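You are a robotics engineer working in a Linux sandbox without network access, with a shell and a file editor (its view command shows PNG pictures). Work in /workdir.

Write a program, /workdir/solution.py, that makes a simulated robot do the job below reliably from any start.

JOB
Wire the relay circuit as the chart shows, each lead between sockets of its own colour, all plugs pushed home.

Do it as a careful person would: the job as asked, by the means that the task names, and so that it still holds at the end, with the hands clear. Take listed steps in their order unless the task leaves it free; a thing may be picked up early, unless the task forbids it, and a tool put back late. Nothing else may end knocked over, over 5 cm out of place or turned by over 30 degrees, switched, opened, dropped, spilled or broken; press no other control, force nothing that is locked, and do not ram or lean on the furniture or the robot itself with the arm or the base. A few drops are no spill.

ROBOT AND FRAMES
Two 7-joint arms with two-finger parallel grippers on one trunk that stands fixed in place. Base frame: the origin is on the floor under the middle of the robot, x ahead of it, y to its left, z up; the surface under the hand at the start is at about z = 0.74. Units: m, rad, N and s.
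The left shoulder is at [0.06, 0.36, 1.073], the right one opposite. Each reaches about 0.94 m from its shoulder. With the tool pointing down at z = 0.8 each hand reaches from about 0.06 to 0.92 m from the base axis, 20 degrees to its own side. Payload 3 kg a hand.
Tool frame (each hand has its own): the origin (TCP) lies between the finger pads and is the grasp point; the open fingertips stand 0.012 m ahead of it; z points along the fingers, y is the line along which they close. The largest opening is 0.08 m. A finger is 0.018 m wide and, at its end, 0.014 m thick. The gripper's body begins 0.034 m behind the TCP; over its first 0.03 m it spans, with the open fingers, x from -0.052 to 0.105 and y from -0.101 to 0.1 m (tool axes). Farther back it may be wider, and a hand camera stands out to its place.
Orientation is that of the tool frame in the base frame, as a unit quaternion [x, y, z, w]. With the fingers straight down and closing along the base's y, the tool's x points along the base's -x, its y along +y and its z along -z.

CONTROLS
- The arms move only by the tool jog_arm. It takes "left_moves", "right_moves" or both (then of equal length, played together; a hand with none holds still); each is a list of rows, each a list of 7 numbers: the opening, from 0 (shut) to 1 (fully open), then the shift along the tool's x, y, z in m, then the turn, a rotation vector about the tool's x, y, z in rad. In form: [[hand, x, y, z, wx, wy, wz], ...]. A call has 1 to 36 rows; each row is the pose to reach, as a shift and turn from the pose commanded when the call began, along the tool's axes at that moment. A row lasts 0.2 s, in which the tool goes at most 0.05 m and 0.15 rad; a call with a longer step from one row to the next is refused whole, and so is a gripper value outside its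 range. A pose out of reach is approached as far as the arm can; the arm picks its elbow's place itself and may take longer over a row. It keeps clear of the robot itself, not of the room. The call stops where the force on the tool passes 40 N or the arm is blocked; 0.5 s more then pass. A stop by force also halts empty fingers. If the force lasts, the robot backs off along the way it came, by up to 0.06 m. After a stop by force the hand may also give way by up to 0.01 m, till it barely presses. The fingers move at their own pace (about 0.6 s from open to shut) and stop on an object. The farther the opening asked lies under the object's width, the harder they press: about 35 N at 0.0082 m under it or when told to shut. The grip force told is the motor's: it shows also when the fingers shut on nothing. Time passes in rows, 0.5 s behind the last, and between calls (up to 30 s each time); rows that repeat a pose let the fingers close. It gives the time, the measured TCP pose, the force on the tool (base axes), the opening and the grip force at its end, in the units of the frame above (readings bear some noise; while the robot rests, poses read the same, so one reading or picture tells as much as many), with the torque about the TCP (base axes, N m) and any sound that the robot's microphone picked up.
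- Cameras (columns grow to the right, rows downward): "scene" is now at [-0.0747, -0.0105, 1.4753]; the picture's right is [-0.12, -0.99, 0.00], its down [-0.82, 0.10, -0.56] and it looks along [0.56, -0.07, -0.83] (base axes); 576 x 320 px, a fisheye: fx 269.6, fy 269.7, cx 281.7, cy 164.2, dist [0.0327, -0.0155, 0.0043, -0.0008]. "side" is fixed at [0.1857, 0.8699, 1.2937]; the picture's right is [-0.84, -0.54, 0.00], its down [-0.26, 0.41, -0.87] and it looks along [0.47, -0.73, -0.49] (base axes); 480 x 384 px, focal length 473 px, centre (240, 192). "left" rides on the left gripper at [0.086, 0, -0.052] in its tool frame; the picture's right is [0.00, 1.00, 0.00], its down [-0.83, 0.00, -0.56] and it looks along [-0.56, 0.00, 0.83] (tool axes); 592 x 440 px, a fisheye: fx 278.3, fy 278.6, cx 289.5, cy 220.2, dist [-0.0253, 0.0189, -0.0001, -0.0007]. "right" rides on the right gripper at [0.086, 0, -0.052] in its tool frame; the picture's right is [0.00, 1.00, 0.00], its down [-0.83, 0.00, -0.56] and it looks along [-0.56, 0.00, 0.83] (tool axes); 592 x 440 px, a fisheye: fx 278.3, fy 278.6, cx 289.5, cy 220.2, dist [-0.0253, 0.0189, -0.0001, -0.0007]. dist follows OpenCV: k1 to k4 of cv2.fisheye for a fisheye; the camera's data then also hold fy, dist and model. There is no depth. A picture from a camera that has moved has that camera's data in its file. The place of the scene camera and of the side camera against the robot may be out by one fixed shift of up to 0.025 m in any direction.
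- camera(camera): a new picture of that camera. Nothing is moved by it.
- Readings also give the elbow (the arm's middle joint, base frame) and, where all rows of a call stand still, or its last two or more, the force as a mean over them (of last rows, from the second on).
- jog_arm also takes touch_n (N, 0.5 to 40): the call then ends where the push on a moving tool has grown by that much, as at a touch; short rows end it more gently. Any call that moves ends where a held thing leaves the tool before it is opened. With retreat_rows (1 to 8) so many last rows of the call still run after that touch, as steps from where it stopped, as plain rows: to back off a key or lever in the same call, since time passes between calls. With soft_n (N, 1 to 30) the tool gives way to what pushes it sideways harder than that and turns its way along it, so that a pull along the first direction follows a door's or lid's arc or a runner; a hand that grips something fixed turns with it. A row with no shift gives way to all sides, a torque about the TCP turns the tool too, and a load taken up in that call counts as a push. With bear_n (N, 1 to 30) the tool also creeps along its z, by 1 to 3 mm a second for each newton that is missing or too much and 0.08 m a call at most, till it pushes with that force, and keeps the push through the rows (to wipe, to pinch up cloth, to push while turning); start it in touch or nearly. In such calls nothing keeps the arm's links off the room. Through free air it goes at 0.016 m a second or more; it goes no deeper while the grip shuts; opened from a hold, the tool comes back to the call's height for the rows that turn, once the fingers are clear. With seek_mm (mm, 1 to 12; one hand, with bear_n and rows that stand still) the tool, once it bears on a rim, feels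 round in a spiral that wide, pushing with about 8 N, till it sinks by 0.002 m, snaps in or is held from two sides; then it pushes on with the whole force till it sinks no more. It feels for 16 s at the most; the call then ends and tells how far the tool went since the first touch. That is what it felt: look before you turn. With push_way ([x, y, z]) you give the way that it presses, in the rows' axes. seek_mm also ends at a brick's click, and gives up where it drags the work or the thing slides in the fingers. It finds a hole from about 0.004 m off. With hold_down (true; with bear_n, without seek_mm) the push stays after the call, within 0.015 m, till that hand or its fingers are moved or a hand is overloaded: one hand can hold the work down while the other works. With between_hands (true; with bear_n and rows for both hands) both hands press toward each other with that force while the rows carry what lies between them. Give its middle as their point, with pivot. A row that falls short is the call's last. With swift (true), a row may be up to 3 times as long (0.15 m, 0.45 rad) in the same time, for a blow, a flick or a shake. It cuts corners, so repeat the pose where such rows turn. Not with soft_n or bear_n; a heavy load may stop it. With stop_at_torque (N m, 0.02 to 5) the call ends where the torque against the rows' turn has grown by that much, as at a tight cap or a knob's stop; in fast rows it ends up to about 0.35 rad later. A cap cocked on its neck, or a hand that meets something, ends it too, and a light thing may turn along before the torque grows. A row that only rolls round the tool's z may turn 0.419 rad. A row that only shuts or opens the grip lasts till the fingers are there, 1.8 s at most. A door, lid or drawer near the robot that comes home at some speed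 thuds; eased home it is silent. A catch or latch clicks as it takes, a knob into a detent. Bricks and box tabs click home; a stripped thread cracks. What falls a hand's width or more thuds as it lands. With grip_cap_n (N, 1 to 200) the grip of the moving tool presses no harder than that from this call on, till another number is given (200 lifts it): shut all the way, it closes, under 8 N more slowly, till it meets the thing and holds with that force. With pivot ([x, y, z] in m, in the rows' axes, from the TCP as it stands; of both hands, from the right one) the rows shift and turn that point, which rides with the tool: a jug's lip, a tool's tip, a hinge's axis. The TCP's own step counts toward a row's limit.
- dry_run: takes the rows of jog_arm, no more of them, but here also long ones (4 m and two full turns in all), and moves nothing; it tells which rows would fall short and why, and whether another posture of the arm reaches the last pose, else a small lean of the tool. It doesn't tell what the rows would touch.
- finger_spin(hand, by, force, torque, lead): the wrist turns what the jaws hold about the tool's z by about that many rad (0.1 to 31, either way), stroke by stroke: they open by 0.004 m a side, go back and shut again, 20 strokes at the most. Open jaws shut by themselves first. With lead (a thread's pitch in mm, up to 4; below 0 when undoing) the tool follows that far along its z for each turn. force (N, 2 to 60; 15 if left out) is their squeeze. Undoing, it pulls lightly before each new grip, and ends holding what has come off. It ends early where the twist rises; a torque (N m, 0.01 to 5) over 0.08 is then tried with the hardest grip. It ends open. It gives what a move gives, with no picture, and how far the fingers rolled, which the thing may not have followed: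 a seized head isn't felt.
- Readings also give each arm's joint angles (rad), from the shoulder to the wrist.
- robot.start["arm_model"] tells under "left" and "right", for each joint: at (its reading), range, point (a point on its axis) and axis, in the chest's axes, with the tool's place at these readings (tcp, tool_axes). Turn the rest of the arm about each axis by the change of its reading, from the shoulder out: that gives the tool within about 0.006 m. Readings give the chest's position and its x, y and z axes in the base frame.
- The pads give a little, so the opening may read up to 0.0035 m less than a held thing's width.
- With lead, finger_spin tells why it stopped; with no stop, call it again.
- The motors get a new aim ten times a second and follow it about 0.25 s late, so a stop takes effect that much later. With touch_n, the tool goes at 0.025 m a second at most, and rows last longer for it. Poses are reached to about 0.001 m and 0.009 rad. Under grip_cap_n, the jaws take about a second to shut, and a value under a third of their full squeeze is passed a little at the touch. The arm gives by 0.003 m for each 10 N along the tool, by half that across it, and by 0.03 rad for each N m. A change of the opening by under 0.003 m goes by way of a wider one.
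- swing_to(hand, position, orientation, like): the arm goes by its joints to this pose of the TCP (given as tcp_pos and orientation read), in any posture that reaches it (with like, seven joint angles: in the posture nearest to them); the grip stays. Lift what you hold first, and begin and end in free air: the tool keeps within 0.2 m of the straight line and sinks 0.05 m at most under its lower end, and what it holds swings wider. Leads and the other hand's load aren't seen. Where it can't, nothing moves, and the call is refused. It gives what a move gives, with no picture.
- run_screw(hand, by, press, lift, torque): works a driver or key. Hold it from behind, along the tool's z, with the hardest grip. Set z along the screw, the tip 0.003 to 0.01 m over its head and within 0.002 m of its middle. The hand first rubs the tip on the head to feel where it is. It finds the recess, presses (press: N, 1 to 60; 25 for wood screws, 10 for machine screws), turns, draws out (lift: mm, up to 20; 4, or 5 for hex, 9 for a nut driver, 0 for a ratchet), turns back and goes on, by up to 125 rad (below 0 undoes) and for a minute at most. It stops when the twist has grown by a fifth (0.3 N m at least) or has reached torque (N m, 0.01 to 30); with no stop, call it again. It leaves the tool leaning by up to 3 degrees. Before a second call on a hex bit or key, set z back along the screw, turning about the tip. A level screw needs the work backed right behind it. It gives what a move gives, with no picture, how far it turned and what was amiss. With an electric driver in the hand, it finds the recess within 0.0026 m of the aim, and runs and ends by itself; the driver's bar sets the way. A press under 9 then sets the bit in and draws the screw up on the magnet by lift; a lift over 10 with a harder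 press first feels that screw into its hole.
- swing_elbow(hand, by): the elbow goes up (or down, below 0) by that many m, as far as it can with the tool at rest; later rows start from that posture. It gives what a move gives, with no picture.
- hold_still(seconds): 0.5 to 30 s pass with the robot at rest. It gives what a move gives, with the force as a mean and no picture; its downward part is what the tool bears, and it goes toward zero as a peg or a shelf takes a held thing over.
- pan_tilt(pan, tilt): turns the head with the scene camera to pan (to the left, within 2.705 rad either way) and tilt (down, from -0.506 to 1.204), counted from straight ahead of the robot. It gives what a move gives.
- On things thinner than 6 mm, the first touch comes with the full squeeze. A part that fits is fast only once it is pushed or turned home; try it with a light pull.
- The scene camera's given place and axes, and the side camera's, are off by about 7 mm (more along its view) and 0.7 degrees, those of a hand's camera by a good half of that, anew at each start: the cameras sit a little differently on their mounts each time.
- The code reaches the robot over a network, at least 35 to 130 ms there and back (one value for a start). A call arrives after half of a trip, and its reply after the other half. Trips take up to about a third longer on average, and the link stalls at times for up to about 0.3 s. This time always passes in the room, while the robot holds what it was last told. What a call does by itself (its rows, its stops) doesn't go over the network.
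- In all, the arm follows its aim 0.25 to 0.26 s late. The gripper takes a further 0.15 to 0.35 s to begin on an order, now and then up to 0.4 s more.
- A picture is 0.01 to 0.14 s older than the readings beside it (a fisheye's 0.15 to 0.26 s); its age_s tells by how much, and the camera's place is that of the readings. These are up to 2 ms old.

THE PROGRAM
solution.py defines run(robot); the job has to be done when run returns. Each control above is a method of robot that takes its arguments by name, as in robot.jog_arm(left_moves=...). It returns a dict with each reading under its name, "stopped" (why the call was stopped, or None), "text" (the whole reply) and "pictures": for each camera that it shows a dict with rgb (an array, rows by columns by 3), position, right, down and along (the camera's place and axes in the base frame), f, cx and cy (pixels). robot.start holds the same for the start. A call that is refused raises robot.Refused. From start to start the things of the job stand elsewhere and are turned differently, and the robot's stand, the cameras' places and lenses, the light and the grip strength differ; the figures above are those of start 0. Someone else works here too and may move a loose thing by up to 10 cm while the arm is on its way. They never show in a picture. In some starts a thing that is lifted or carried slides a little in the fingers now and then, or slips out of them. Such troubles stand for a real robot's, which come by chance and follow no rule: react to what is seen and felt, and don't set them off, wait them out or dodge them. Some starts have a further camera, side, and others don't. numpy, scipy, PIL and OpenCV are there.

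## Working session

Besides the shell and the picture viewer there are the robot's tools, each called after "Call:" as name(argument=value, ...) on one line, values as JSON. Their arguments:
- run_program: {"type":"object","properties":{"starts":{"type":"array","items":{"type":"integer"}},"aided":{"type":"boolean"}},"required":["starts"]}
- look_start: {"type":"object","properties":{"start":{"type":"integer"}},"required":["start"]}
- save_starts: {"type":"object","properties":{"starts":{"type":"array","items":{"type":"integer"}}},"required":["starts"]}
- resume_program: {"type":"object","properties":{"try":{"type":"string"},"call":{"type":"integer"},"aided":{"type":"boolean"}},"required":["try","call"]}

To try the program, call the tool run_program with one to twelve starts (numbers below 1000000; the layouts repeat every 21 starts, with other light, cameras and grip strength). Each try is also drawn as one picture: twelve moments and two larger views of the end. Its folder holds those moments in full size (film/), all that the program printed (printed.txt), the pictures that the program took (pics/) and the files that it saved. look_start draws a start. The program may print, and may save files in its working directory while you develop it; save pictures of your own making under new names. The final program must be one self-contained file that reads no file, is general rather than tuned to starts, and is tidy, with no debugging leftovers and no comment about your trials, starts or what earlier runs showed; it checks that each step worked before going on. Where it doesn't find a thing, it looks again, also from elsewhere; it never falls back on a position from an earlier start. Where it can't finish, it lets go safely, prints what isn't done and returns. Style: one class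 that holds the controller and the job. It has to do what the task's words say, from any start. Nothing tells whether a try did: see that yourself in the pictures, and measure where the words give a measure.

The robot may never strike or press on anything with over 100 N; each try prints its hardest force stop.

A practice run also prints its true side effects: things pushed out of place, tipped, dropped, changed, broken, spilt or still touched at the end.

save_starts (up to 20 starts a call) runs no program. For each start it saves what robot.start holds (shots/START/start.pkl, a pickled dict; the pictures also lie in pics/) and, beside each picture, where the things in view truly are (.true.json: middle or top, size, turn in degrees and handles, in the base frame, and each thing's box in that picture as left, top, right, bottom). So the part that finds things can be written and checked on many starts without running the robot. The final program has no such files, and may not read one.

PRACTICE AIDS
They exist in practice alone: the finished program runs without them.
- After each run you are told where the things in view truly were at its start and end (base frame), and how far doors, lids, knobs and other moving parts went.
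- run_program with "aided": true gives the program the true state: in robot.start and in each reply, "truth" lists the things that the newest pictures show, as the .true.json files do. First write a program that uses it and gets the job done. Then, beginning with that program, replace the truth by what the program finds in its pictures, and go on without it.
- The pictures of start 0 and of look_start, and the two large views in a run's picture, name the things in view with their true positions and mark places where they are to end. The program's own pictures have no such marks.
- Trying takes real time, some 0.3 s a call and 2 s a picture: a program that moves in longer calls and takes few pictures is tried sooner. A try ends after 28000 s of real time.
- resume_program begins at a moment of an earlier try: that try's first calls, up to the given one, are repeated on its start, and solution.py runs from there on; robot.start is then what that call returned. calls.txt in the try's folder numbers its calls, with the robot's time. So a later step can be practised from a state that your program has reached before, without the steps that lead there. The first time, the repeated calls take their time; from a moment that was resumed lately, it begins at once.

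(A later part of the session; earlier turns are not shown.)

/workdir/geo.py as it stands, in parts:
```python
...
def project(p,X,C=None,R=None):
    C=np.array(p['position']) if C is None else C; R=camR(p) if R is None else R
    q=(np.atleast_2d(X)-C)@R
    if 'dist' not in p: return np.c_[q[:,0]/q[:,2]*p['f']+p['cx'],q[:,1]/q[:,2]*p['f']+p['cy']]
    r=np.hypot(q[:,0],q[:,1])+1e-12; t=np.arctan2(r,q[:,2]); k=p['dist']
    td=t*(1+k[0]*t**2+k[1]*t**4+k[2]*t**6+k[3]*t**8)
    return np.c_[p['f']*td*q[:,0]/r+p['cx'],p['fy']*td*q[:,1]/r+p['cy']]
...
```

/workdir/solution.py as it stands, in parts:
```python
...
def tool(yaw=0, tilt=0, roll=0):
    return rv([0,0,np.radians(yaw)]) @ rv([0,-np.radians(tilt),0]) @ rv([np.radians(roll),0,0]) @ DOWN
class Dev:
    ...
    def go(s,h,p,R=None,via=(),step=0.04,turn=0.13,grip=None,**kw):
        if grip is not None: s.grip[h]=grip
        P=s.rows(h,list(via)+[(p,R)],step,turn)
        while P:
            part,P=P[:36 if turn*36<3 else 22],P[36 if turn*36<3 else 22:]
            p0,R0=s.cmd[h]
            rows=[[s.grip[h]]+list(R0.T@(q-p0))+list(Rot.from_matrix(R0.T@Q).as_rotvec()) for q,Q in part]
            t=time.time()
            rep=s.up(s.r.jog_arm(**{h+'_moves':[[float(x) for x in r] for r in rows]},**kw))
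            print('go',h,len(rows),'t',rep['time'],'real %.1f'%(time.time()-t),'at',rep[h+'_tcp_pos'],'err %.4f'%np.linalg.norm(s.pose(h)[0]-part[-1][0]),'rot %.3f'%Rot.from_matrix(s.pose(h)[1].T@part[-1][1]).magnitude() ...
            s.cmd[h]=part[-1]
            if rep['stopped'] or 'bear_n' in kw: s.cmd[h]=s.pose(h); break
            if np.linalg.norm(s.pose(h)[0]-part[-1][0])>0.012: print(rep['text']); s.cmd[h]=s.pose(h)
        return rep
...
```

View /workdir/v/a.png

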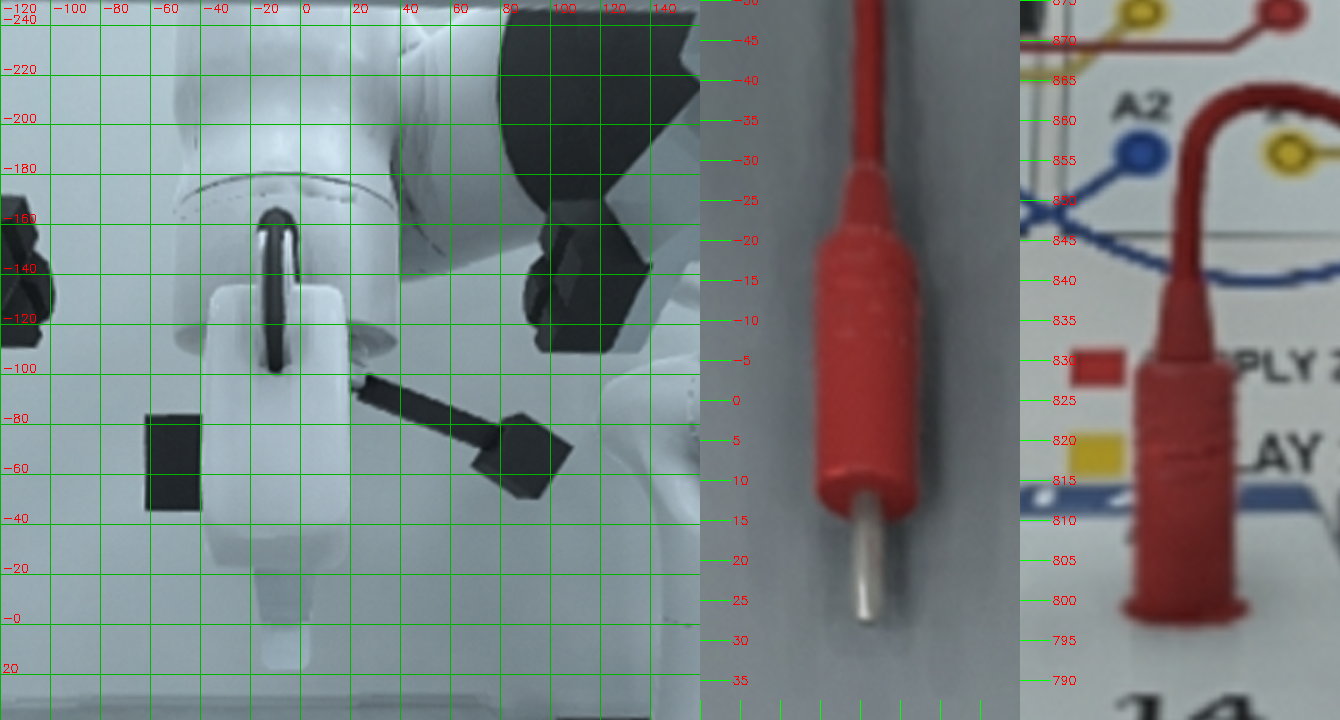

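```bash
cd /workdir; mkdir -p src; cat > src/a_head.py <<'E'
"""Wires the relay trainer with its six banana leads.

A lead is lifted by one plug and laid out in front of the board with its pins toward the
robot. Each plug is then gripped with the hand leaning back by 45 degrees, so that it points
down when the hand leans forward by as much. Both hand cameras measure how it sits in the
fingers before it is set on its socket and pushed home.

A hand pose is [x, y, z, yaw, tilt] in the base frame: yaw turns about the vertical, and a
positive tilt leans the fingertips away from the hand camera's side. A plug's pose is the
middle of its body's front face and the direction of its pin.
"""
import itertools

import cv2
import numpy as np
from scipy import ndimage
from scipy.optimize import least_squares
from scipy.spatial import cKDTree
from scipy.spatial.transform import Rotation

RED, YELLOW, BLUE = range(3)
COLOUR_NAMES = ("red", "yellow", "blue")
SIDE = {"left": 1, "right": -1}
OTHER = {"left": "right", "right": "left"}
UP = np.array([0.0, 0.0, 1.0])

# The board's frame has its origin on the bench under the middle of the sockets, x toward the
# chart and y toward the sensor module.
SOCKETS = {
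    "SENSOR IN": (0.025, 0.1425, RED),
    "SUPPLY 24V a": (0.025, 0.0685, RED),
    "SUPPLY 24V b": (0.025, 0.0265, RED),
    "RELAY A1": (0.025, -0.0265, YELLOW),
    "RELAY 11": (0.025, -0.0685, RED),
    "VALVE Y+": (0.025, -0.1425, YELLOW),
    "SENSOR OUT": (-0.025, 0.1425, YELLOW),
    "SUPPLY 0V a": (-0.025, 0.0685, BLUE),
    "SUPPLY 0V b": (-0.025, 0.0265, BLUE),
    "RELAY A2": (-0.025, -0.0265, BLUE),
    "RELAY 14": (-0.025, -0.0685, YELLOW),
    "VALVE Y-": (-0.025, -0.1425, BLUE),
}
# The chart's six connections, ordered so that no plug in the front row stands under the
# gripper while it works on the back row.
WIRING = (
    ("RELAY 11", "SUPPLY 24V b"),
    ("SENSOR IN", "SUPPLY 24V a"),
    ("RELAY A1", "SENSOR OUT"),
    ("VALVE Y+", "RELAY 14"),
    ("SUPPLY 0V b", "VALVE Y-"),
    ("SUPPLY 0V a", "RELAY A2"),
)
BENCH_Z = 0.74
BOARD_TOP = 0.06
RING_RADIUS = 0.008
MODULES = ((-0.057, -0.190, 0.0), (0.098, 0.190, BOARD_TOP))
BASE_PLATE = ((-0.078, -0.193, 0.0), (0.118, 0.193, 0.02))
BENCH = ((-0.42, -0.59, -1.0), (0.40, 0.60, 1.0))
CHART_FOOT, CHART_HALF_WIDTH, CHART_LEAN = 0.145, 0.33, 0.42

PLUG_RADIUS, PLUG_BODY, PIN = 0.0065, 0.030, 0.016
LEAD_DROP, LEAD_OVERHANG = 0.42, 0.075  # where the free plug hangs from a level, held one

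# The gripper as boxes in the tool frame.
PALM = ((-0.024, -0.101, -0.10), (0.024, 0.101, -0.034))
HAND_PARTS = (
    PALM,
    ((-0.052, -0.025, -0.09), (-0.024, 0.025, -0.048)),
    ((0.076, -0.016, -0.083), (0.112, 0.016, -0.048)),
    ((-0.045, -0.045, -0.24), (0.045, 0.045, -0.11)),
)
FINGER_WIDTH, FINGER_THICKNESS, FINGERTIP = 0.018, 0.014, 0.012
CAMERA_PLACE, CAMERA_PITCH = np.array([0.086, 0.0, -0.052]), np.radians(34.3)
FULL_OPENING, PICK_OPENING, RELEASE_OPENING = 0.08, 0.026, 0.022
SLANT = np.radians(45)
GRIP_BACK = 0.021  # from the plug's front face to the TCP, in a slanted grip


def unit(v):
    return v / np.linalg.norm(v, axis=-1, keepdims=True)


def turn(vector):
    return Rotation.from_rotvec(vector).as_matrix()


def heading(yaw):
    return np.array([np.cos(yaw), np.sin(yaw), 0.0])


def wrapped(angle):
    return (angle + np.pi) % (2 * np.pi) - np.pi


def tool_axes(pose):
    return turn(pose[3] * UP) @ turn([0, -pose[4], 0]) @ np.diag([-1.0, 1.0, -1.0])


def raised(pose, by):
    return np.array(pose) + [0, 0, by, 0, 0]


def aimed(target, distance, yaw, pitch):
    """The hand pose from which its camera looks at target, pitch away from straight down."""
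    angles = [yaw, pitch - CAMERA_PITCH]
    eye = target - distance * (np.sin(pitch) * heading(yaw) - np.cos(pitch) * UP)
    return np.r_[eye - tool_axes([0, 0, 0, *angles]) @ CAMERA_PLACE, angles]


def box_points(box, spacing=1.0):
    ticks = [np.linspace(a, b, 2 + int((b - a) / spacing)) for a, b in zip(*box)]
    return np.array(list(itertools.product(*ticks)))


def box_distance(points, box):
    """Signed distance from a box, negative inside."""
    out = np.maximum(box[0] - points, points - box[1])
    return np.linalg.norm(np.maximum(out, 0), axis=-1) + np.minimum(out.max(-1), 0)


def finger_box(side, opening):
    ys = sorted((side * opening / 2, side * (opening / 2 + FINGER_THICKNESS)))
    return (-FINGER_WIDTH / 2, ys[0], PALM[1][2]), (FINGER_WIDTH / 2, ys[1], FINGERTIP)


def project(view, points):
    """Pixels of points in a fisheye view."""
    q = (points - view["eye"]) @ view["axes"]
    radius = np.hypot(q[..., 0], q[..., 1]) + 1e-12
    angle = np.arctan2(radius, q[..., 2])
    bent = angle * np.polyval(view["lens"], angle ** 2)
    return q[..., :2] * (bent / radius)[..., None] * view["focal"] + view["centre"]


def rays(view, pixels):
    """Directions of the rays through pixels of a fisheye view."""
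    xy = (pixels - view["centre"]) / view["focal"]
    bent = angle = np.linalg.norm(xy, axis=-1, keepdims=True) + 1e-12
    for _ in range(6):
        angle = bent / np.polyval(view["lens"], angle ** 2)
    return np.concatenate([xy * np.sin(angle) / bent, np.cos(angle)], -1) @ view["axes"].T


def on_level(view, pixels, z):
    """Where the rays through pixels meet the level z; far away if they don't."""
    ways = rays(view, pixels)
    return view["eye"] + ways * (z - view["eye"][2]) / np.minimum(ways[..., 2:], -1e-3)


def sample(image, pixels):
    return ndimage.map_coordinates(image, [pixels[..., 1], pixels[..., 0]], order=1)


def pixels_of(mask):
    return np.argwhere(mask)[:, ::-1].astype(float)


def colour_maps(rgb):
    """How red, yellow and blue each pixel is, and masks of the three colours."""
    image = rgb.astype(np.float32)
    lit = image[::4, ::4].reshape(-1, 3)
    lit = lit[(lit.min(1) > 35) & (lit.max(1) < 250)]
    image /= np.median(lit / lit.mean(1, keepdims=True), axis=0)
    r, g, b = cv2.split(cv2.GaussianBlur(image, (0, 0), 0.6))
    chroma = np.stack([r - np.maximum(g, b), np.minimum(r, g) - b, b - np.maximum(r, g)])
    strength = chroma / (np.maximum(np.maximum(r, g), b) + 12)
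    limit = np.array([0.24, 0.24, 0.17])[:, None, None]
    return chroma, (strength > limit) & (chroma == chroma.max(0))


def plug_match(view, colour, fronts, pins):
    """How well each plug pose agrees with a view, from -1 to 1; hidden parts count as 0."""
    evidence = (2.0 * view["masks"][colour] - 1) * view["clear"]
    across = unit(np.cross(pins, fronts - view["eye"]))
    body = np.linspace(-0.027, -0.003, 7)
    regions = (
        (0.36, body, (-0.004, 0.0, 0.004)),
        (-0.22, body, (-0.0095, 0.0095)),
        (-0.14, (0.007, 0.011), (-0.004, 0.0, 0.004)),
        (0.16, (-0.033, -0.037, -0.041, -0.045), (0.0,)),
        (-0.12, (-0.037, -0.041), (-0.0062, 0.0062)),
    )
    score = 0
    for weight, along, aside in regions:
        s, t = np.array(list(itertools.product(along, aside))).T[..., None]
        points = fronts[:, None] + s * pins[:, None] + t * across[:, None]
        score = score + weight * sample(evidence, project(view, points)).mean(1)
    return score


def plug_outline(eye, front, pin):
    """Points on the outline of a plug's coloured part as seen from eye, with outward ways."""
    sight = unit(front - PLUG_BODY / 2 * pin - eye)
    across = unit(np.cross(pin, sight))
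    onward = unit(np.cross(sight, across))
    bulge = np.cross(across, pin)
    points, outward = [], []
    for side in (across, -across):
        flank = [(s, PLUG_RADIUS) for s in np.linspace(0.002, 0.028, 10)]
        for s, radius in flank + [(0.033, 0.0032), (0.036, 0.0028), (0.039, 0.0024)]:
            points.append(front - s * pin + radius * side)
            outward.append(side)
        for rim, sign, offsets in ((front, 1, (0.0032, 0.004, 0.0048)),
                                   (front - PLUG_BODY * pin, -1, (0.0048, 0.0054))):
            toward = np.sign(pin @ (rim - eye)) * -np.sign(bulge @ sight) * sign
            for t in offsets:
                points.append(rim + t * side + toward * np.sqrt(PLUG_RADIUS ** 2 - t * t) * bulge)
                outward.append(sign * onward)
    return np.array(points), np.array(outward)


def outline_edges(view, colour, front, pin, reach):
    """For each outline point: the colour edge near it, the edge's normal, and if it was found."""
    points, outward = plug_outline(view["eye"], front, pin)
    steps = np.linspace(-1, 1, 41)
    span = reach + 0.001
    lines = project(view, points[:, None] + span * steps[:, None] * outward[:, None])
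    slope = -ndimage.gaussian_filter1d(sample(view["chroma"][colour], lines), 2, order=1)
    best = np.argmax(slope * np.exp(-steps ** 2), axis=1)
    rows = np.arange(len(points))
    peak = slope[rows, best]
    weights = np.clip(slope - 0.6 * peak[:, None], 0, None) * (abs(np.arange(41) - best[:, None]) < 8)
    edges = (lines * weights[..., None]).sum(1) / (weights.sum(1)[:, None] + 1e-9)
    normals = unit(lines[:, -1] - lines[:, 0])
    mask = view["masks"][colour].astype(np.float32)
    found = ((peak > 0) & (abs(steps[best]) * span < reach)
             & (sample(mask, edges - 1.5 * normals) > 0.5) & (sample(mask, edges + 3.5 * normals) < 0.5)
             & (sample(view["clear"], edges + 2 * normals) > 0.9) & (sample(view["clear"], edges) > 0.9))
    return edges, normals, found


def fit_plug(views, colour, front, pin, normal, leeway):
    """Fits a plug's outline to the views' colour edges.

    The plug lies near the plane with this normal. leeway says how far it may be off along its
    pin, across it, out of the plane (m), and turned in and out of the plane (rad). Returns its
    pose and the number of outline points that fit in each view.
    """
    basis = np.array([pin, np.cross(normal, pin), normal])

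    def posed(x):
        x = x * leeway
        swung = unit(pin + x[3:] @ basis[1:])
        return front + x[:3] @ basis + (swung - pin) * PLUG_BODY / 2, swung

    def misses(x, edges):
        return [((project(view, plug_outline(view["eye"], *posed(x))[0]) - at) * normals).sum(1)[found]
                for view, (at, normals, found) in zip(views, edges)]

    x = np.zeros(5)
    for reach in (0.003, 0.002, 0.0015):
        edges = [outline_edges(view, colour, *posed(x), reach) for view in views]
        x = least_squares(lambda x: np.concatenate(misses(x, edges) + [0.5 * x]), x,
                          loss="soft_l1", f_scale=0.6, max_nfev=12).x
    return *posed(x), [int((abs(miss) < 1.3).sum()) for miss in misses(x, edges)]


def ring_blobs(view, z):
    """Places and colours of the socket-sized patches on the level z."""
    blobs = []
    for colour, mask in enumerate(view["masks"]):
        labels, _ = ndimage.label(ndimage.binary_fill_holes(mask))
        for index, window in enumerate(ndimage.find_objects(labels), 1):
            pixels = pixels_of(labels[window] == index) + (window[1].start, window[0].start)
            if 8 < len(pixels) < 3000:
                patch = on_level(view, pixels, z)[:, :2]
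                narrow, wide = 4 * np.sqrt(abs(np.linalg.eigvalsh(np.cov(patch.T))))
                if narrow > 0.009 and wide < 0.024:
                    blobs.append((*patch.mean(0), colour))
    return np.array(blobs).reshape(-1, 3)


def match_sockets(blobs):
    """The place and yaw of the socket pattern that fits the blobs best, and how many fit."""
    model = np.array(list(SOCKETS.values()))
    pairs = np.argwhere(model[:, None, 2] == blobs[None, :, 2])
    best = (None, 0.0, 0.0)
    for (a, i), (b, j) in itertools.combinations(pairs, 2):
        known, seen = complex(*(model[b] - model[a])[:2]), complex(*(blobs[j] - blobs[i])[:2])
        if abs(known) < 0.08 or abs(abs(known) - abs(seen)) > 0.008:
            continue
        yaw = np.angle(seen / known)
        turned = model[:, :2] @ turn(yaw * UP)[:2, :2].T
        place = blobs[i, :2] - turned[a]
        gaps = np.linalg.norm((turned + place)[:, None] - blobs[None, :, :2], axis=2)
        gaps += model[:, None, 2] != blobs[None, :, 2]
        score = np.clip(1 - (gaps.min(1) / 0.008) ** 2, 0, 1).sum()
        if score > best[2]:
            best = (place, yaw, score)
    return best


def ring_centre(view, colour, guess):
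    """The pixel of a socket ring's middle near guess, or None if the ring isn't seen whole."""
    step = 0.0004
    ticks = np.arange(-40, 41) * step
    grid = guess + np.stack([*np.meshgrid(ticks, ticks), np.zeros((81, 81))], -1)
    patch = sample(view["chroma"][colour], project(view, grid))
    level = np.percentile(patch, 93)
    labels, _ = ndimage.label(ndimage.binary_fill_holes(patch > level / 2))
    if level < 15 or not labels[40, 40]:
        return None
    disc = grid[labels == labels[40, 40]]
    radii = 2 * np.sqrt(abs(np.linalg.eigvalsh(np.cov(disc[:, :2].T))))
    if abs(radii - RING_RADIUS).max() > 0.0009:
        return None
    return project(view, disc.mean(0))
E
cat > src/b_motion.py <<'E'


class Setback(Exception):
    """A step didn't work; the job looks anew and tries again."""


class RelayWirer:
    """The robot's controller and the wiring job."""

    def __init__(self, robot):
        self.robot = robot
        self.readings = dict(robot.start)
        self.commanded = {hand: self.measured(hand) for hand in SIDE}
        self.opening = {hand: FULL_OPENING for hand in SIDE}
        self.mount = {hand: np.zeros(6) for hand in SIDE}
        self.board, self.yaw = None, 0.0
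        self.plugged = set()
        self.heard = ""
        self.hand_points = np.vstack([box_points(part, 0.012) for part in HAND_PARTS])

    # ---- Arms ----

    def measured(self, hand):
        """The TCP's position and the tool's axes."""
        return (np.array(self.readings[f"{hand}_tcp_pos"]),
                Rotation.from_quat(self.readings[f"{hand}_orientation"]).as_matrix())

    def pose(self, hand):
        """The pose that the hand was last told to take."""
        position, axes = self.commanded[hand]
        yaw = np.arctan2(-axes[0, 1], axes[1, 1])
        return np.r_[position, yaw, np.arctan2(axes[:, 2] @ heading(yaw), -axes[2, 2])]

    def holds_plug(self, hand):
        return self.opening[hand] == 0 and 0.0095 < self.readings[f"{hand}_opening"] < 0.0145

    def push(self, hand):
        """The upward force on the tool."""
        return self.readings.get(f"{hand}_mean force", self.readings[f"{hand}_wrist_force"])[2]

    def note(self, reply):
        self.readings = reply
        self.heard += str(reply.get("heard", ""))
        return reply["stopped"]

    def rows(self, hand, poses):
        position, axes = self.commanded[hand]
        return [[self.opening[hand] / FULL_OPENING, *((pose[:3] - position) @ axes).tolist(),
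                 *Rotation.from_matrix(axes.T @ tool_axes(pose)).as_rotvec().tolist()] for pose in poses]

    def steps(self, hand, path, step, swing):
        poses = [self.pose(hand)]
        for goal in path:
            change = np.array(goal) - poses[-1]
            count = max(1, np.linalg.norm(change[:3]) / step, np.linalg.norm(change[3:]) / swing)
            poses += list(np.linspace(poses[-1], goal, int(np.ceil(count)) + 1)[1:])
        return poses[1:]

    def move(self, paths, step=0.045, swing=0.125, rest=0, **options):
        """Moves hands along their paths together. Returns why it stopped short, or None."""
        plans = {hand: self.steps(hand, path, step, swing) for hand, path in paths.items()}
        length = max(map(len, plans.values())) + rest
        plans = {hand: np.array(plan + plan[-1:] * (length - len(plan))) for hand, plan in plans.items()}
        done = 0
        while done < length:
            turned = np.max([np.linalg.norm(plan[done:, 3:] - self.pose(hand)[3:], axis=1)
                             for hand, plan in plans.items()], axis=0)
            count = min(36, max(1, int((np.maximum.accumulate(turned) < 2.0).sum())))
            part = {hand: plan[done:done + count] for hand, plan in plans.items()}
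            moves = {f"{hand}_moves": self.rows(hand, poses) for hand, poses in part.items()}
            stopped = self.note(self.robot.jog_arm(**moves, **options))
            for hand, poses in part.items():
                self.commanded[hand] = (poses[-1, :3], tool_axes(poses[-1]))
            if stopped or "commanded pose" in self.readings["text"]:
                for hand in part:
                    self.commanded[hand] = self.measured(hand)
                return stopped or "out of reach"
            done += count
        return None

    def go(self, hand, *path, **options):
        """Moves one hand through free air."""
        stopped = self.move({hand: path}, **options)
        if stopped:
            raise Setback(f"the {hand} hand didn't get through: {stopped}")

    def grip(self, hand, opening):
        self.opening[hand] = opening
        self.move({hand: [self.pose(hand)]})

    def settle(self, hand, position, tolerance):
        """Works off the level error that the joints' friction leaves."""
        for _ in range(4):
            error = position - self.measured(hand)[0]
            if np.linalg.norm(error[:2]) < tolerance and abs(error[2]) < 0.003:
                return
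            self.go(hand, self.pose(hand) + np.r_[0.75 * error, 0, 0])

    # ---- Pictures ----

    def view_of(self, hand, picture):
        left, _, right = np.linalg.svd(np.array([picture[k] for k in ("right", "down", "along")]).T)
        chroma, masks = colour_maps(picture["rgb"])
        view = dict(hand=hand, told=(np.array(picture["position"]), left @ right),
                    focal=np.array([picture["f"], picture["fy"]]),
                    centre=np.array([picture["cx"], picture["cy"]]),
                    lens=np.r_[picture["dist"][::-1], 1.0], chroma=chroma, masks=masks,
                    clear=np.ones(masks[0].shape, np.float32))
        return self.mounted(view, self.mount[hand])

    @staticmethod
    def mounted(view, mount):
        """The view with its camera shifted and turned on its mount."""
        eye, axes = view["told"]
        return dict(view, eye=eye + axes @ mount[:3], axes=axes @ turn(mount[3:]))

    def look(self, hand):
        reply = self.robot.camera(camera=hand)
        self.note(reply)
        return self.view_of(hand, reply["pictures"][hand])

    # ---- The board ----

    def on_bench(self, x, y, height=0.0):
        """A point given in the board's frame."""
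        return self.board + turn(self.yaw * UP) @ [x, y, height]

    def from_board(self, points):
        return (points - self.board) @ turn(self.yaw * UP)

    def socket(self, name):
        return self.on_bench(*SOCKETS[name][:2], BOARD_TOP)

    def spot_board(self, view):
        """Takes the board's rough place from a view, if the view shows it."""
        place, yaw, score = match_sockets(ring_blobs(view, BENCH_Z + BOARD_TOP))
        if score >= 6:
            self.board, self.yaw = np.r_[place, BENCH_Z], yaw
        return score >= 6

    def calibrate(self, sightings):
        """Fits the board's pose and both cameras' mounts to the sockets seen in several views."""
        model = np.array([(x, y, BOARD_TOP) for x, y, _ in SOCKETS.values()])
        leeway = np.r_[0.05, 0.05, 0.002, 0.1, np.tile(np.repeat([0.005, 0.008], 3), 2)]
        first = np.r_[self.board, self.yaw, np.zeros(12)]

        def misses(x):
            fit = first + x * leeway
            mounts = dict(zip(SIDE, fit[4:].reshape(2, 6)))
            points = fit[:3] + model @ turn(fit[3] * UP).T
            return np.concatenate([(project(self.mounted(view, mounts[view["hand"]]), points[which]) - pixels).ravel()
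                                   for view, which, pixels in sightings] + [0.5 * x])

        result = least_squares(misses, np.zeros(16), loss="soft_l1", f_scale=0.5)
        fit = first + result.x * leeway
        self.board, self.yaw = fit[:3], fit[3]
        self.mount = dict(zip(SIDE, fit[4:].reshape(2, 6)))
        return np.median(abs(result.fun[:-16]))

    def sight_sockets(self, view):
        """The sockets that a view shows whole, as indices and pixels."""
        if not self.spot_board(view):
            return None
        seen = [(index, ring_centre(view, SOCKETS[name][2], self.socket(name)))
                for index, name in enumerate(SOCKETS)]
        seen = [(index, pixel) for index, pixel in seen if pixel is not None]
        return (view, *map(np.array, zip(*seen))) if len(seen) >= 4 else None
E
cat > src/dev.py <<'E'


import pickle, time
np.set_printoptions(precision=4, suppress=True, linewidth=170)
class Spy:
    def __init__(s, robot):
        s.r=robot; s.start=robot.start; s.Refused=robot.Refused; s.shots=[]; s.tag=''; s.t0=time.time(); s.n=0; s.last=robot.start
    def __getattr__(s, name):
        f=getattr(s.r,name)
        def call(**kw):
            t=time.time(); rep=f(**kw)
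            if name!='dry_run': s.last=rep; s.n+=1
            if name=='camera':
                c=kw['camera']; d=dict(rep['pictures'][c]); d['cam']=c; d['tag']=s.tag; d['truth']=rep.get('truth')
                d['rep']={k:v for k,v in rep.items() if k not in('pictures','truth','text')}
                w=getattr(s,'w',None)
                if w is not None: d['state']=dict(board=w.board,yaw=w.yaw,mount=dict(w.mount),plugged=set(w.plugged),opening=dict(w.opening))
                s.shots.append(d); print('   [%d] shot %d %s %s'%(s.n,len(s.shots)-1,c,s.tag))
            elif name!='dry_run':
                hs=[h for h in SIDE if h+'_moves' in kw or kw.get('hand')==h]
                print('   [%d] %s t=%.1f real %.0f/%.0f'%(s.n,name[:5],rep['time'],time.time()-t,time.time()-s.t0),*['%s%d %s F%s op%.1f elb%s'%(h[0].upper(),len(kw.get(h+'_moves',[])),rep[h+'_tcp_pos'],rep.get(h+'_mean force',rep[h+'_wrist_force']),rep[h+'_opening']*1000,np.round(rep[h+'_elbow'],2).tolist()) for h in hs],(rep['stopped'] or '')[:110],rep.get('heard',''),
                      *[k+':'+str(v) for k,v in rep.items() if not k.startswith(('left_','right_','chest','head','stopped','left joints','right joints')) and k not in('text','time','truth','pictures','heard')])
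            return rep
        return call
    def save(s): pickle.dump(s.shots,open('shots.pkl','wb'))
E
cat > e6.py <<'E'
def run(robot):
    robot=Spy(robot); w=RelayWirer(robot); robot.w=w
    for h in SIDE:
        if w.spot_board(w.view_of(h,robot.start['pictures'][h])): break
    home={h:np.r_[0.47,w.board[1]+SIDE[h]*0.33,1.05,0,-0.2] for h in SIDE}
    w.move({h:[home[h]] for h in SIDE},rest=2)
    for h in SIDE: w.look(h)
    sights=[]
    for h in SIDE:
        s=SIDE[h]
        for yaw,pitch,dist in[(-60*s,40,0.24),(0,75,0.26),(0,34,0.23),(35*s,50,0.25),(-30*s,25,0.28)]:
            pose=aimed(w.on_bench(0,0.04*s,BOARD_TOP),dist,np.radians(yaw),np.radians(pitch))
            r=robot.dry_run(**{h+'_moves':w.rows(h,[pose])}); print({k:v for k,v in r.items() if k!='pictures'} if yaw==0 else r['text'])
            print(pose,w.move({h:[pose]},rest=2)); sights.append(w.sight_sockets(w.look(h)))
        w.move({h:[home[h]]})
    print(w.calibrate([s for s in sights if s]),w.board,w.yaw,w.mount)
    for pose in([0.9,0.3,0.9,0,-0.7],[0.5,0.3,0.9,2.5,0],[0.2,0.36,0.76,0,0]):
        print({k:v for k,v in robot.dry_run(left_moves=w.rows('left',[np.array(pose)])).items() if k!='pictures'})
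    print(w.move({'left':[np.array([0.95,0.3,1.1,0,0])]})); print(w.readings['text'])
    robot.save()
E
cat > mk.sh <<'E'
cat src/a_head.py src/b_motion.py $(ls src/c_*.py 2>/dev/null) src/dev.py $1 > solution.py; python3 -m py_compile solution.py; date
E
sh mk.sh e6.py
```

```text
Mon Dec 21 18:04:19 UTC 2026
```

Call:
run_program(starts=[9,14,16], aided=true)

```text
start 9: the program ran to its end; ended at 39 s after 39 calls; force stops 0; side effects: none; picture: runs/008_start9/film.png
truly, at the start (base frame, m): red lead middle [0.767, 0.438, 0.743]; red plug middle [0.655, 0.385, 0.746], turned 124.0 degrees; red plug middle [0.676, 0.354, 0.746], turned 124.0 degrees; yellow lead middle [0.615, 0.247, 0.743]; yellow plug middle [0.493, 0.223, 0.746], turned 110.0 degrees; yellow plug middle [0.506, 0.187, 0.746], turned 110.0 degrees; blue lead middle [0.608, 0.038, 0.806]; blue plug middle [0.518, 0.081, 0.746], turned 91.0 degrees; blue plug middle [0.519, 0.043, 0.746], turned 91.0 degrees; red lead middle [0.634, -0.31, 0.743]; red plug middle [0.521, -0.257, 0.746], turned 78.0 degrees; red plug middle [0.513, -0.294, 0.746], turned 78.0 degrees; yellow lead middle [0.806, -0.405, 0.743]; yellow plug middle [0.68, -0.401, 0.746], turned 111.0 degrees; yellow plug middle [0.693, -0.436, 0.746], turned 111.0 degrees; blue lead middle [0.677, -0.544, 0.743]
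truly, at the end (base frame, m): red lead middle [0.767, 0.438, 0.743]; red plug middle [0.655, 0.385, 0.746], turned 124.0 degrees; red plug middle [0.676, 0.354, 0.746], turned 124.0 degrees; yellow lead middle [0.615, 0.247, 0.743]; yellow plug middle [0.493, 0.223, 0.746], turned 110.0 degrees; yellow plug middle [0.506, 0.187, 0.746], turned 110.0 degrees; blue lead middle [0.608, 0.038, 0.806]; blue plug middle [0.518, 0.081, 0.746], turned 91.0 degrees; blue plug middle [0.519, 0.043, 0.746], turned 91.0 degrees; red lead middle [0.634, -0.31, 0.743]; red plug middle [0.521, -0.257, 0.746], turned 78.0 degrees; red plug middle [0.513, -0.294, 0.746], turned 78.0 degrees; yellow lead middle [0.806, -0.405, 0.743]; yellow plug middle [0.68, -0.401, 0.746], turned 111.0 degrees; yellow plug middle [0.693, -0.436, 0.746], turned 111.0 degrees; blue lead middle [0.677, -0.544, 0.743]
, 'yaw': 91.0, 'tilt': 90, 'foot_top_z': [0.74, 0.753]}, {'name': 'blue plug', 'centre': [0.519, 0.043, 0.746], 'size': [0.013, 0.013, 0.056], 'yaw': 91.0, 'tilt': 90, 'foot_top_z': [0.74, 0.753]}, {'name': 'red lead', 'centre': [0.634, -0.31, 0.743], 'corners': [[0.539, -0.3, 0.746], [0.709, -0.346, 0.742], [0.717, -0.319, 0.742], [0.546, -0.263, 0.746]], 'top_z': 0.746}, {'name': 'red plug', 'centre': [0.521, -0.257, 0.746], 'size': [0.013, 0.013, 0.056], 'yaw': 78.0, 'tilt': 90, 'foot_top_z': [0.74, 0.753]}, {'name': 'red plug', 'centre': [0.513, -0.294, 0.746], 'size': [0.013, 0.013, 0.056], 'yaw': 78.0, 'tilt': 90, 'foot_top_z': [0.74, 0.753]}, {'name': 'yellow lead', 'centre': [0.806, -0.405, 0.743], 'corners': [[0.717, -0.427, 0.746], [0.888, -0.426, 0.742], [0.886, -0.396, 0.742], [0.704, -0.391, 0.746]], 'top_z': 0.746}, {'name': 'yellow plug', 'centre': [0.68, -0.401, 0.746], 'size':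 [0.013, 0.013, 0.056], 'yaw': 111.0, 'tilt': 90, 'foot_top_z': [0.74, 0.753]}, {'name': 'yellow plug', 'centre': [0.693, -0.436, 0.746], 'size': [0.013, 0.013, 0.056], 'yaw': 111.0, 'tilt': 90, 'foot_top_z': [0.74, 0.753]}, {'name': 'blue lead', 'centre': [0.677, -0.544, 0.743], 'corners': [[0.581, -0.52, 0.746], [0.746, -0.59, 0.742], [0.759, -0.562, 0.742], [0.598, -0.485, 0.746]], 'top_z': 0.746}]}
   [26] jog_a t=39.3 real 3/72 L11 [0.8163, 0.2852, 1.0837] F[-0.2, -0.1, -0.2] op80.0 elb[0.37, 0.33, 1.18]   left hand out of reach, approached as far as the arm can:row 9 (row 9: the arm is stretched; short by 0.048 m and 0.017 rad)
None
time: 39.3
left_tcp_pos: [0.8163, 0.2852, 1.0837]
left_orientation: [0.002, 1.0, -0.002, -0.029]
left_wrist_force: [-0.2, -0.1, -0.2]
left_torque: [-0.02, 0.0, 0.01]
left_opening: 0.08
left_grasp_force: 0.0
left_joint angles: [0.194, 0.983, -0.309, 0.522, 0.262, 1.714, 0.037]
left_elbow: [0.3666, 0.3271, 1.1827]
left hand out of reach, approached as far as the arm can: row 9 (row 9: the arm is stretched; short by 0.048 m and 0.017 rad)
right_tcp_pos: [0.4699, -0.4177, 1.0493]
right_orientation: [0.0, 0.995, 0.0, -0.099]
right_wrist_force: [-0.1, 0.4, 0.1]
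right_torque: [0.01, 0.04, -0.03]
right_opening: 0.0802
right_grasp_force: 0.0
right_joint angles: [1.953, 0.487, -2.168, 2.368, 0.353, 1.285, -0.45]
right_elbow: [0.0847, -0.238, 1.373]
left joints allow a turn about the tool's z of: [3.665, -2.094]
chest position: [0.0, 0.0001, 1.0728]
chest axes: [[1.0, 0.0, 0.0], [0.0, 1.0, 0.0], [0.0, 0.0, 1.0]]
head pan, tilt: [-0.072, 0.639]

start 14: the program ran to its end; ended at 40 s after 39 calls; force stops 0; side effects: none; picture: runs/008_start14/film.png
truly, at the start (base frame, m): red lead middle [0.761, 0.514, 0.743]; red plug middle [0.646, 0.469, 0.746], turned 120.0 degrees; red plug middle [0.665, 0.436, 0.746], turned 120.0 degrees; yellow lead middle [0.713, 0.265, 0.743]; yellow plug middle [0.59, 0.277, 0.746], turned 93.0 degrees; yellow plug middle [0.592, 0.239, 0.746], turned 93.0 degrees; blue lead middle [0.789, 0.244, 0.75]; blue plug middle [0.686, 0.301, 0.746], turned 58.0 degrees; blue plug middle [0.666, 0.269, 0.747], turned 58.0 degrees; red lead middle [0.662, -0.176, 0.743]; red plug middle [0.57, -0.092, 0.746], turned 81.0 degrees; red plug middle [0.564, -0.129, 0.746], turned 81.0 degrees; yellow lead middle [0.818, -0.315, 0.743]; yellow plug middle [0.698, -0.285, 0.746], turned 85.0 degrees; yellow plug middle [0.694, -0.323, 0.746], turned 85.0 degrees; blue lead middle [0.671, -0.393, 0.743]
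truly, at the end (base frame, m): red lead middle [0.761, 0.514, 0.743]; red plug middle [0.646, 0.469, 0.746], turned 120.0 degrees; red plug middle [0.665, 0.436, 0.746], turned 120.0 degrees; yellow lead middle [0.713, 0.265, 0.743]; yellow plug middle [0.59, 0.277, 0.746], turned 93.0 degrees; yellow plug middle [0.592, 0.239, 0.746], turned 93.0 degrees; blue lead middle [0.789, 0.244, 0.75]; blue plug middle [0.686, 0.301, 0.746], turned 58.0 degrees; blue plug middle [0.666, 0.269, 0.747], turned 58.0 degrees; red lead middle [0.662, -0.176, 0.743]; red plug middle [0.57, -0.092, 0.746], turned 81.0 degrees; red plug middle [0.564, -0.129, 0.746], turned 81.0 degrees; yellow lead middle [0.818, -0.315, 0.743]; yellow plug middle [0.698, -0.285, 0.746], turned 85.0 degrees; yellow plug middle [0.694, -0.323, 0.746], turned 85.0 degrees; blue lead middle [0.671, -0.393, 0.743]
ilt': 90, 'foot_top_z': [0.74, 0.753]}, {'name': 'blue plug', 'centre': [0.666, 0.269, 0.747], 'size': [0.013, 0.013, 0.056], 'yaw': 58.0, 'tilt': 91, 'foot_top_z': [0.74, 0.754]}, {'name': 'red lead', 'centre': [0.662, -0.176, 0.743], 'corners': [[0.59, -0.133, 0.746], [0.705, -0.246, 0.742], [0.725, -0.227, 0.742], [0.596, -0.096, 0.746]], 'top_z': 0.746}, {'name': 'red plug', 'centre': [0.57, -0.092, 0.746], 'size': [0.013, 0.013, 0.056], 'yaw': 81.0, 'tilt': 90, 'foot_top_z': [0.74, 0.753]}, {'name': 'red plug', 'centre': [0.564, -0.129, 0.746], 'size': [0.013, 0.013, 0.056], 'yaw': 81.0, 'tilt': 90, 'foot_top_z': [0.74, 0.753]}, {'name': 'yellow lead', 'centre': [0.818, -0.315, 0.743], 'corners': [[0.72, -0.325, 0.746], [0.897, -0.34, 0.742], [0.898, -0.307, 0.742], [0.723, -0.287, 0.746]], 'top_z': 0.746}, {'name': 'yellow plug', 'centre': [0.698, -0.285, 0.746], 'size': [0.013, 0.013,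 0.056], 'yaw': 85.0, 'tilt': 90, 'foot_top_z': [0.74, 0.753]}, {'name': 'yellow plug', 'centre': [0.694, -0.323, 0.746], 'size': [0.013, 0.013, 0.056], 'yaw': 85.0, 'tilt': 90, 'foot_top_z': [0.74, 0.753]}, {'name': 'blue lead', 'centre': [0.671, -0.393, 0.743], 'corners': [[0.574, -0.378, 0.746], [0.744, -0.434, 0.742], [0.755, -0.405, 0.742], [0.587, -0.343, 0.746]], 'top_z': 0.746}]}
   [26] jog_a t=40.0 real 3/75 L11 [0.8164, 0.3098, 1.0917] F[0.6, 0.2, 0.4] op79.8 elb[0.37, 0.34, 1.18]   left hand out of reach, approached as far as the arm can:row 8 (row 8: the arm is stretched; short by 0.003 m and 0.0 rad)
None
time: 40.0
left_tcp_pos: [0.8164, 0.3098, 1.0917]
left_orientation: [-0.002, 1.0, -0.001, -0.027]
left_wrist_force: [0.6, 0.2, 0.4]
left_torque: [0.01, -0.03, 0.01]
left_opening: 0.0798
left_grasp_force: 0.1
left_joint angles: [0.185, 1.014, -0.433, 0.463, 0.37, 1.756, -0.002]
left_elbow: [0.3712, 0.3378, 1.1791]
left hand out of reach, approached as far as the arm can: row 8 (row 8: the arm is stretched; short by 0.003 m and 0.0 rad)
right_tcp_pos: [0.4706, -0.3061, 1.0493]
right_orientation: [-0.002, 0.995, 0.001, -0.101]
right_wrist_force: [0.0, -0.3, 0.1]
right_torque: [0.01, -0.04, -0.03]
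right_opening: 0.08
right_grasp_force: 0.2
right_joint angles: [0.586, -0.288, -0.443, 2.379, -0.091, 1.227, 0.208]
right_elbow: [0.0655, -0.4008, 1.3958]
left joints allow a turn about the tool's z of: [3.665, -2.094]
chest position: [-0.0001, -0.0, 1.0729]
chest axes: [[1.0, 0.0, 0.0001], [0.0, 1.0, 0.0001], [-0.0001, -0.0001, 1.0]]
head pan, tilt: [0.072, 0.852]

start 16: the program ran to its end; ended at 41 s after 39 calls; force stops 0; side effects: none; picture: runs/008_start16/film.png
truly, at the start (base frame, m): red lead middle [0.747, 0.44, 0.743]; red plug middle [0.635, 0.494, 0.746], turned 73.0 degrees; red plug middle [0.624, 0.458, 0.746], turned 73.0 degrees; yellow lead middle [0.643, 0.464, 0.748]; yellow plug middle [0.524, 0.432, 0.746], turned 115.0 degrees; yellow plug middle [0.54, 0.398, 0.746], turned 115.0 degrees; blue lead middle [0.648, 0.322, 0.743]; blue plug middle [0.525, 0.339, 0.746], turned 91.0 degrees; blue plug middle [0.525, 0.301, 0.746], turned 91.0 degrees; red lead middle [0.677, -0.156, 0.743]; red plug middle [0.553, -0.153, 0.746], turned 97.0 degrees; red plug middle [0.557, -0.19, 0.746], turned 97.0 degrees; yellow lead middle [0.619, -0.274, 0.743]; yellow plug middle [0.504, -0.229, 0.746], turned 77.0 degrees; yellow plug middle [0.495, -0.266, 0.746], turned 77.0 degrees; blue lead middle [0.762, -0.388, 0.743]
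truly, at the end (base frame, m): red lead middle [0.747, 0.44, 0.743]; red plug middle [0.635, 0.494, 0.746], turned 73.0 degrees; red plug middle [0.624, 0.458, 0.746], turned 73.0 degrees; yellow lead middle [0.643, 0.464, 0.748]; yellow plug middle [0.524, 0.432, 0.746], turned 115.0 degrees; yellow plug middle [0.54, 0.398, 0.746], turned 115.0 degrees; blue lead middle [0.648, 0.322, 0.743]; blue plug middle [0.525, 0.339, 0.746], turned 91.0 degrees; blue plug middle [0.525, 0.301, 0.746], turned 91.0 degrees; red lead middle [0.677, -0.156, 0.743]; red plug middle [0.553, -0.153, 0.746], turned 97.0 degrees; red plug middle [0.557, -0.19, 0.746], turned 97.0 degrees; yellow lead middle [0.619, -0.274, 0.743]; yellow plug middle [0.504, -0.229, 0.746], turned 77.0 degrees; yellow plug middle [0.495, -0.266, 0.746], turned 77.0 degrees; blue lead middle [0.762, -0.388, 0.743]
yaw': 91.0, 'tilt': 90, 'foot_top_z': [0.74, 0.753]}, {'name': 'blue plug', 'centre': [0.525, 0.301, 0.746], 'size': [0.013, 0.013, 0.056], 'yaw': 91.0, 'tilt': 90, 'foot_top_z': [0.74, 0.753]}, {'name': 'red lead', 'centre': [0.677, -0.156, 0.743], 'corners': [[0.578, -0.149, 0.746], [0.583, -0.187, 0.746], [0.758, -0.162, 0.742], [0.754, -0.131, 0.742]], 'top_z': 0.746}, {'name': 'red plug', 'centre': [0.553, -0.153, 0.746], 'size': [0.013, 0.013, 0.056], 'yaw': 97.0, 'tilt': 90, 'foot_top_z': [0.74, 0.753]}, {'name': 'red plug', 'centre': [0.557, -0.19, 0.746], 'size': [0.013, 0.013, 0.056], 'yaw': 97.0, 'tilt': 90, 'foot_top_z': [0.74, 0.753]}, {'name': 'yellow lead', 'centre': [0.619, -0.274, 0.743], 'corners': [[0.521, -0.271, 0.746], [0.694, -0.308, 0.742], [0.7, -0.276, 0.742], [0.529, -0.234, 0.746]], 'top_z': 0.746}, {'name': 'yellow plug', 'centre': [0.504, -0.229, 0.746], 'size':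 [0.013, 0.013, 0.056], 'yaw': 77.0, 'tilt': 90, 'foot_top_z': [0.74, 0.753]}, {'name': 'yellow plug', 'centre': [0.495, -0.266, 0.746], 'size': [0.013, 0.013, 0.056], 'yaw': 77.0, 'tilt': 90, 'foot_top_z': [0.74, 0.753]}, {'name': 'blue lead', 'centre': [0.762, -0.388, 0.743], 'corners': [[0.664, -0.376, 0.746], [0.836, -0.426, 0.742], [0.845, -0.397, 0.742], [0.676, -0.34, 0.746]], 'top_z': 0.746}]}
   [26] jog_a t=41.4 real 3/77 L11 [0.8189, 0.3292, 1.0846] F[-1.0, 1.0, -0.6] op80.0 elb[0.37, 0.34, 1.17]   left hand out of reach, approached as far as the arm can:row 9 (row 9: the arm is stretched; short by 0.045 m and 0.017 rad)
None
time: 41.4
left_tcp_pos: [0.8189, 0.3292, 1.0846]
left_orientation: [0.001, 1.0, -0.002, -0.028]
left_wrist_force: [-1.0, 1.0, -0.6]
left_torque: [-0.01, 0.02, -0.03]
left_opening: 0.08
left_grasp_force: 0.1
left_joint angles: [0.239, 1.068, -0.777, 0.461, 0.67, 1.78, -0.082]
left_elbow: [0.372, 0.3419, 1.1742]
left hand out of reach, approached as far as the arm can: row 9 (row 9: the arm is stretched; short by 0.045 m and 0.017 rad)
right_tcp_pos: [0.4695, -0.2547, 1.0494]
right_orientation: [0.001, 0.995, -0.001, -0.099]
right_wrist_force: [-0.1, 0.0, -0.3]
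right_torque: [0.02, -0.01, -0.03]
right_opening: 0.08
right_grasp_force: 0.2
right_joint angles: [0.604, -0.255, -0.353, 2.36, -0.038, 1.215, 0.288]
right_elbow: [0.0693, -0.3872, 1.3976]
left joints allow a turn about the tool's z of: [3.491, -2.094]
chest position: [0.0, -0.0, 1.0727]
chest axes: [[1.0, 0.0, 0.0], [0.0, 1.0, 0.0], [0.0, 0.0, 1.0]]
head pan, tilt: [-0.267, 1.03]
```

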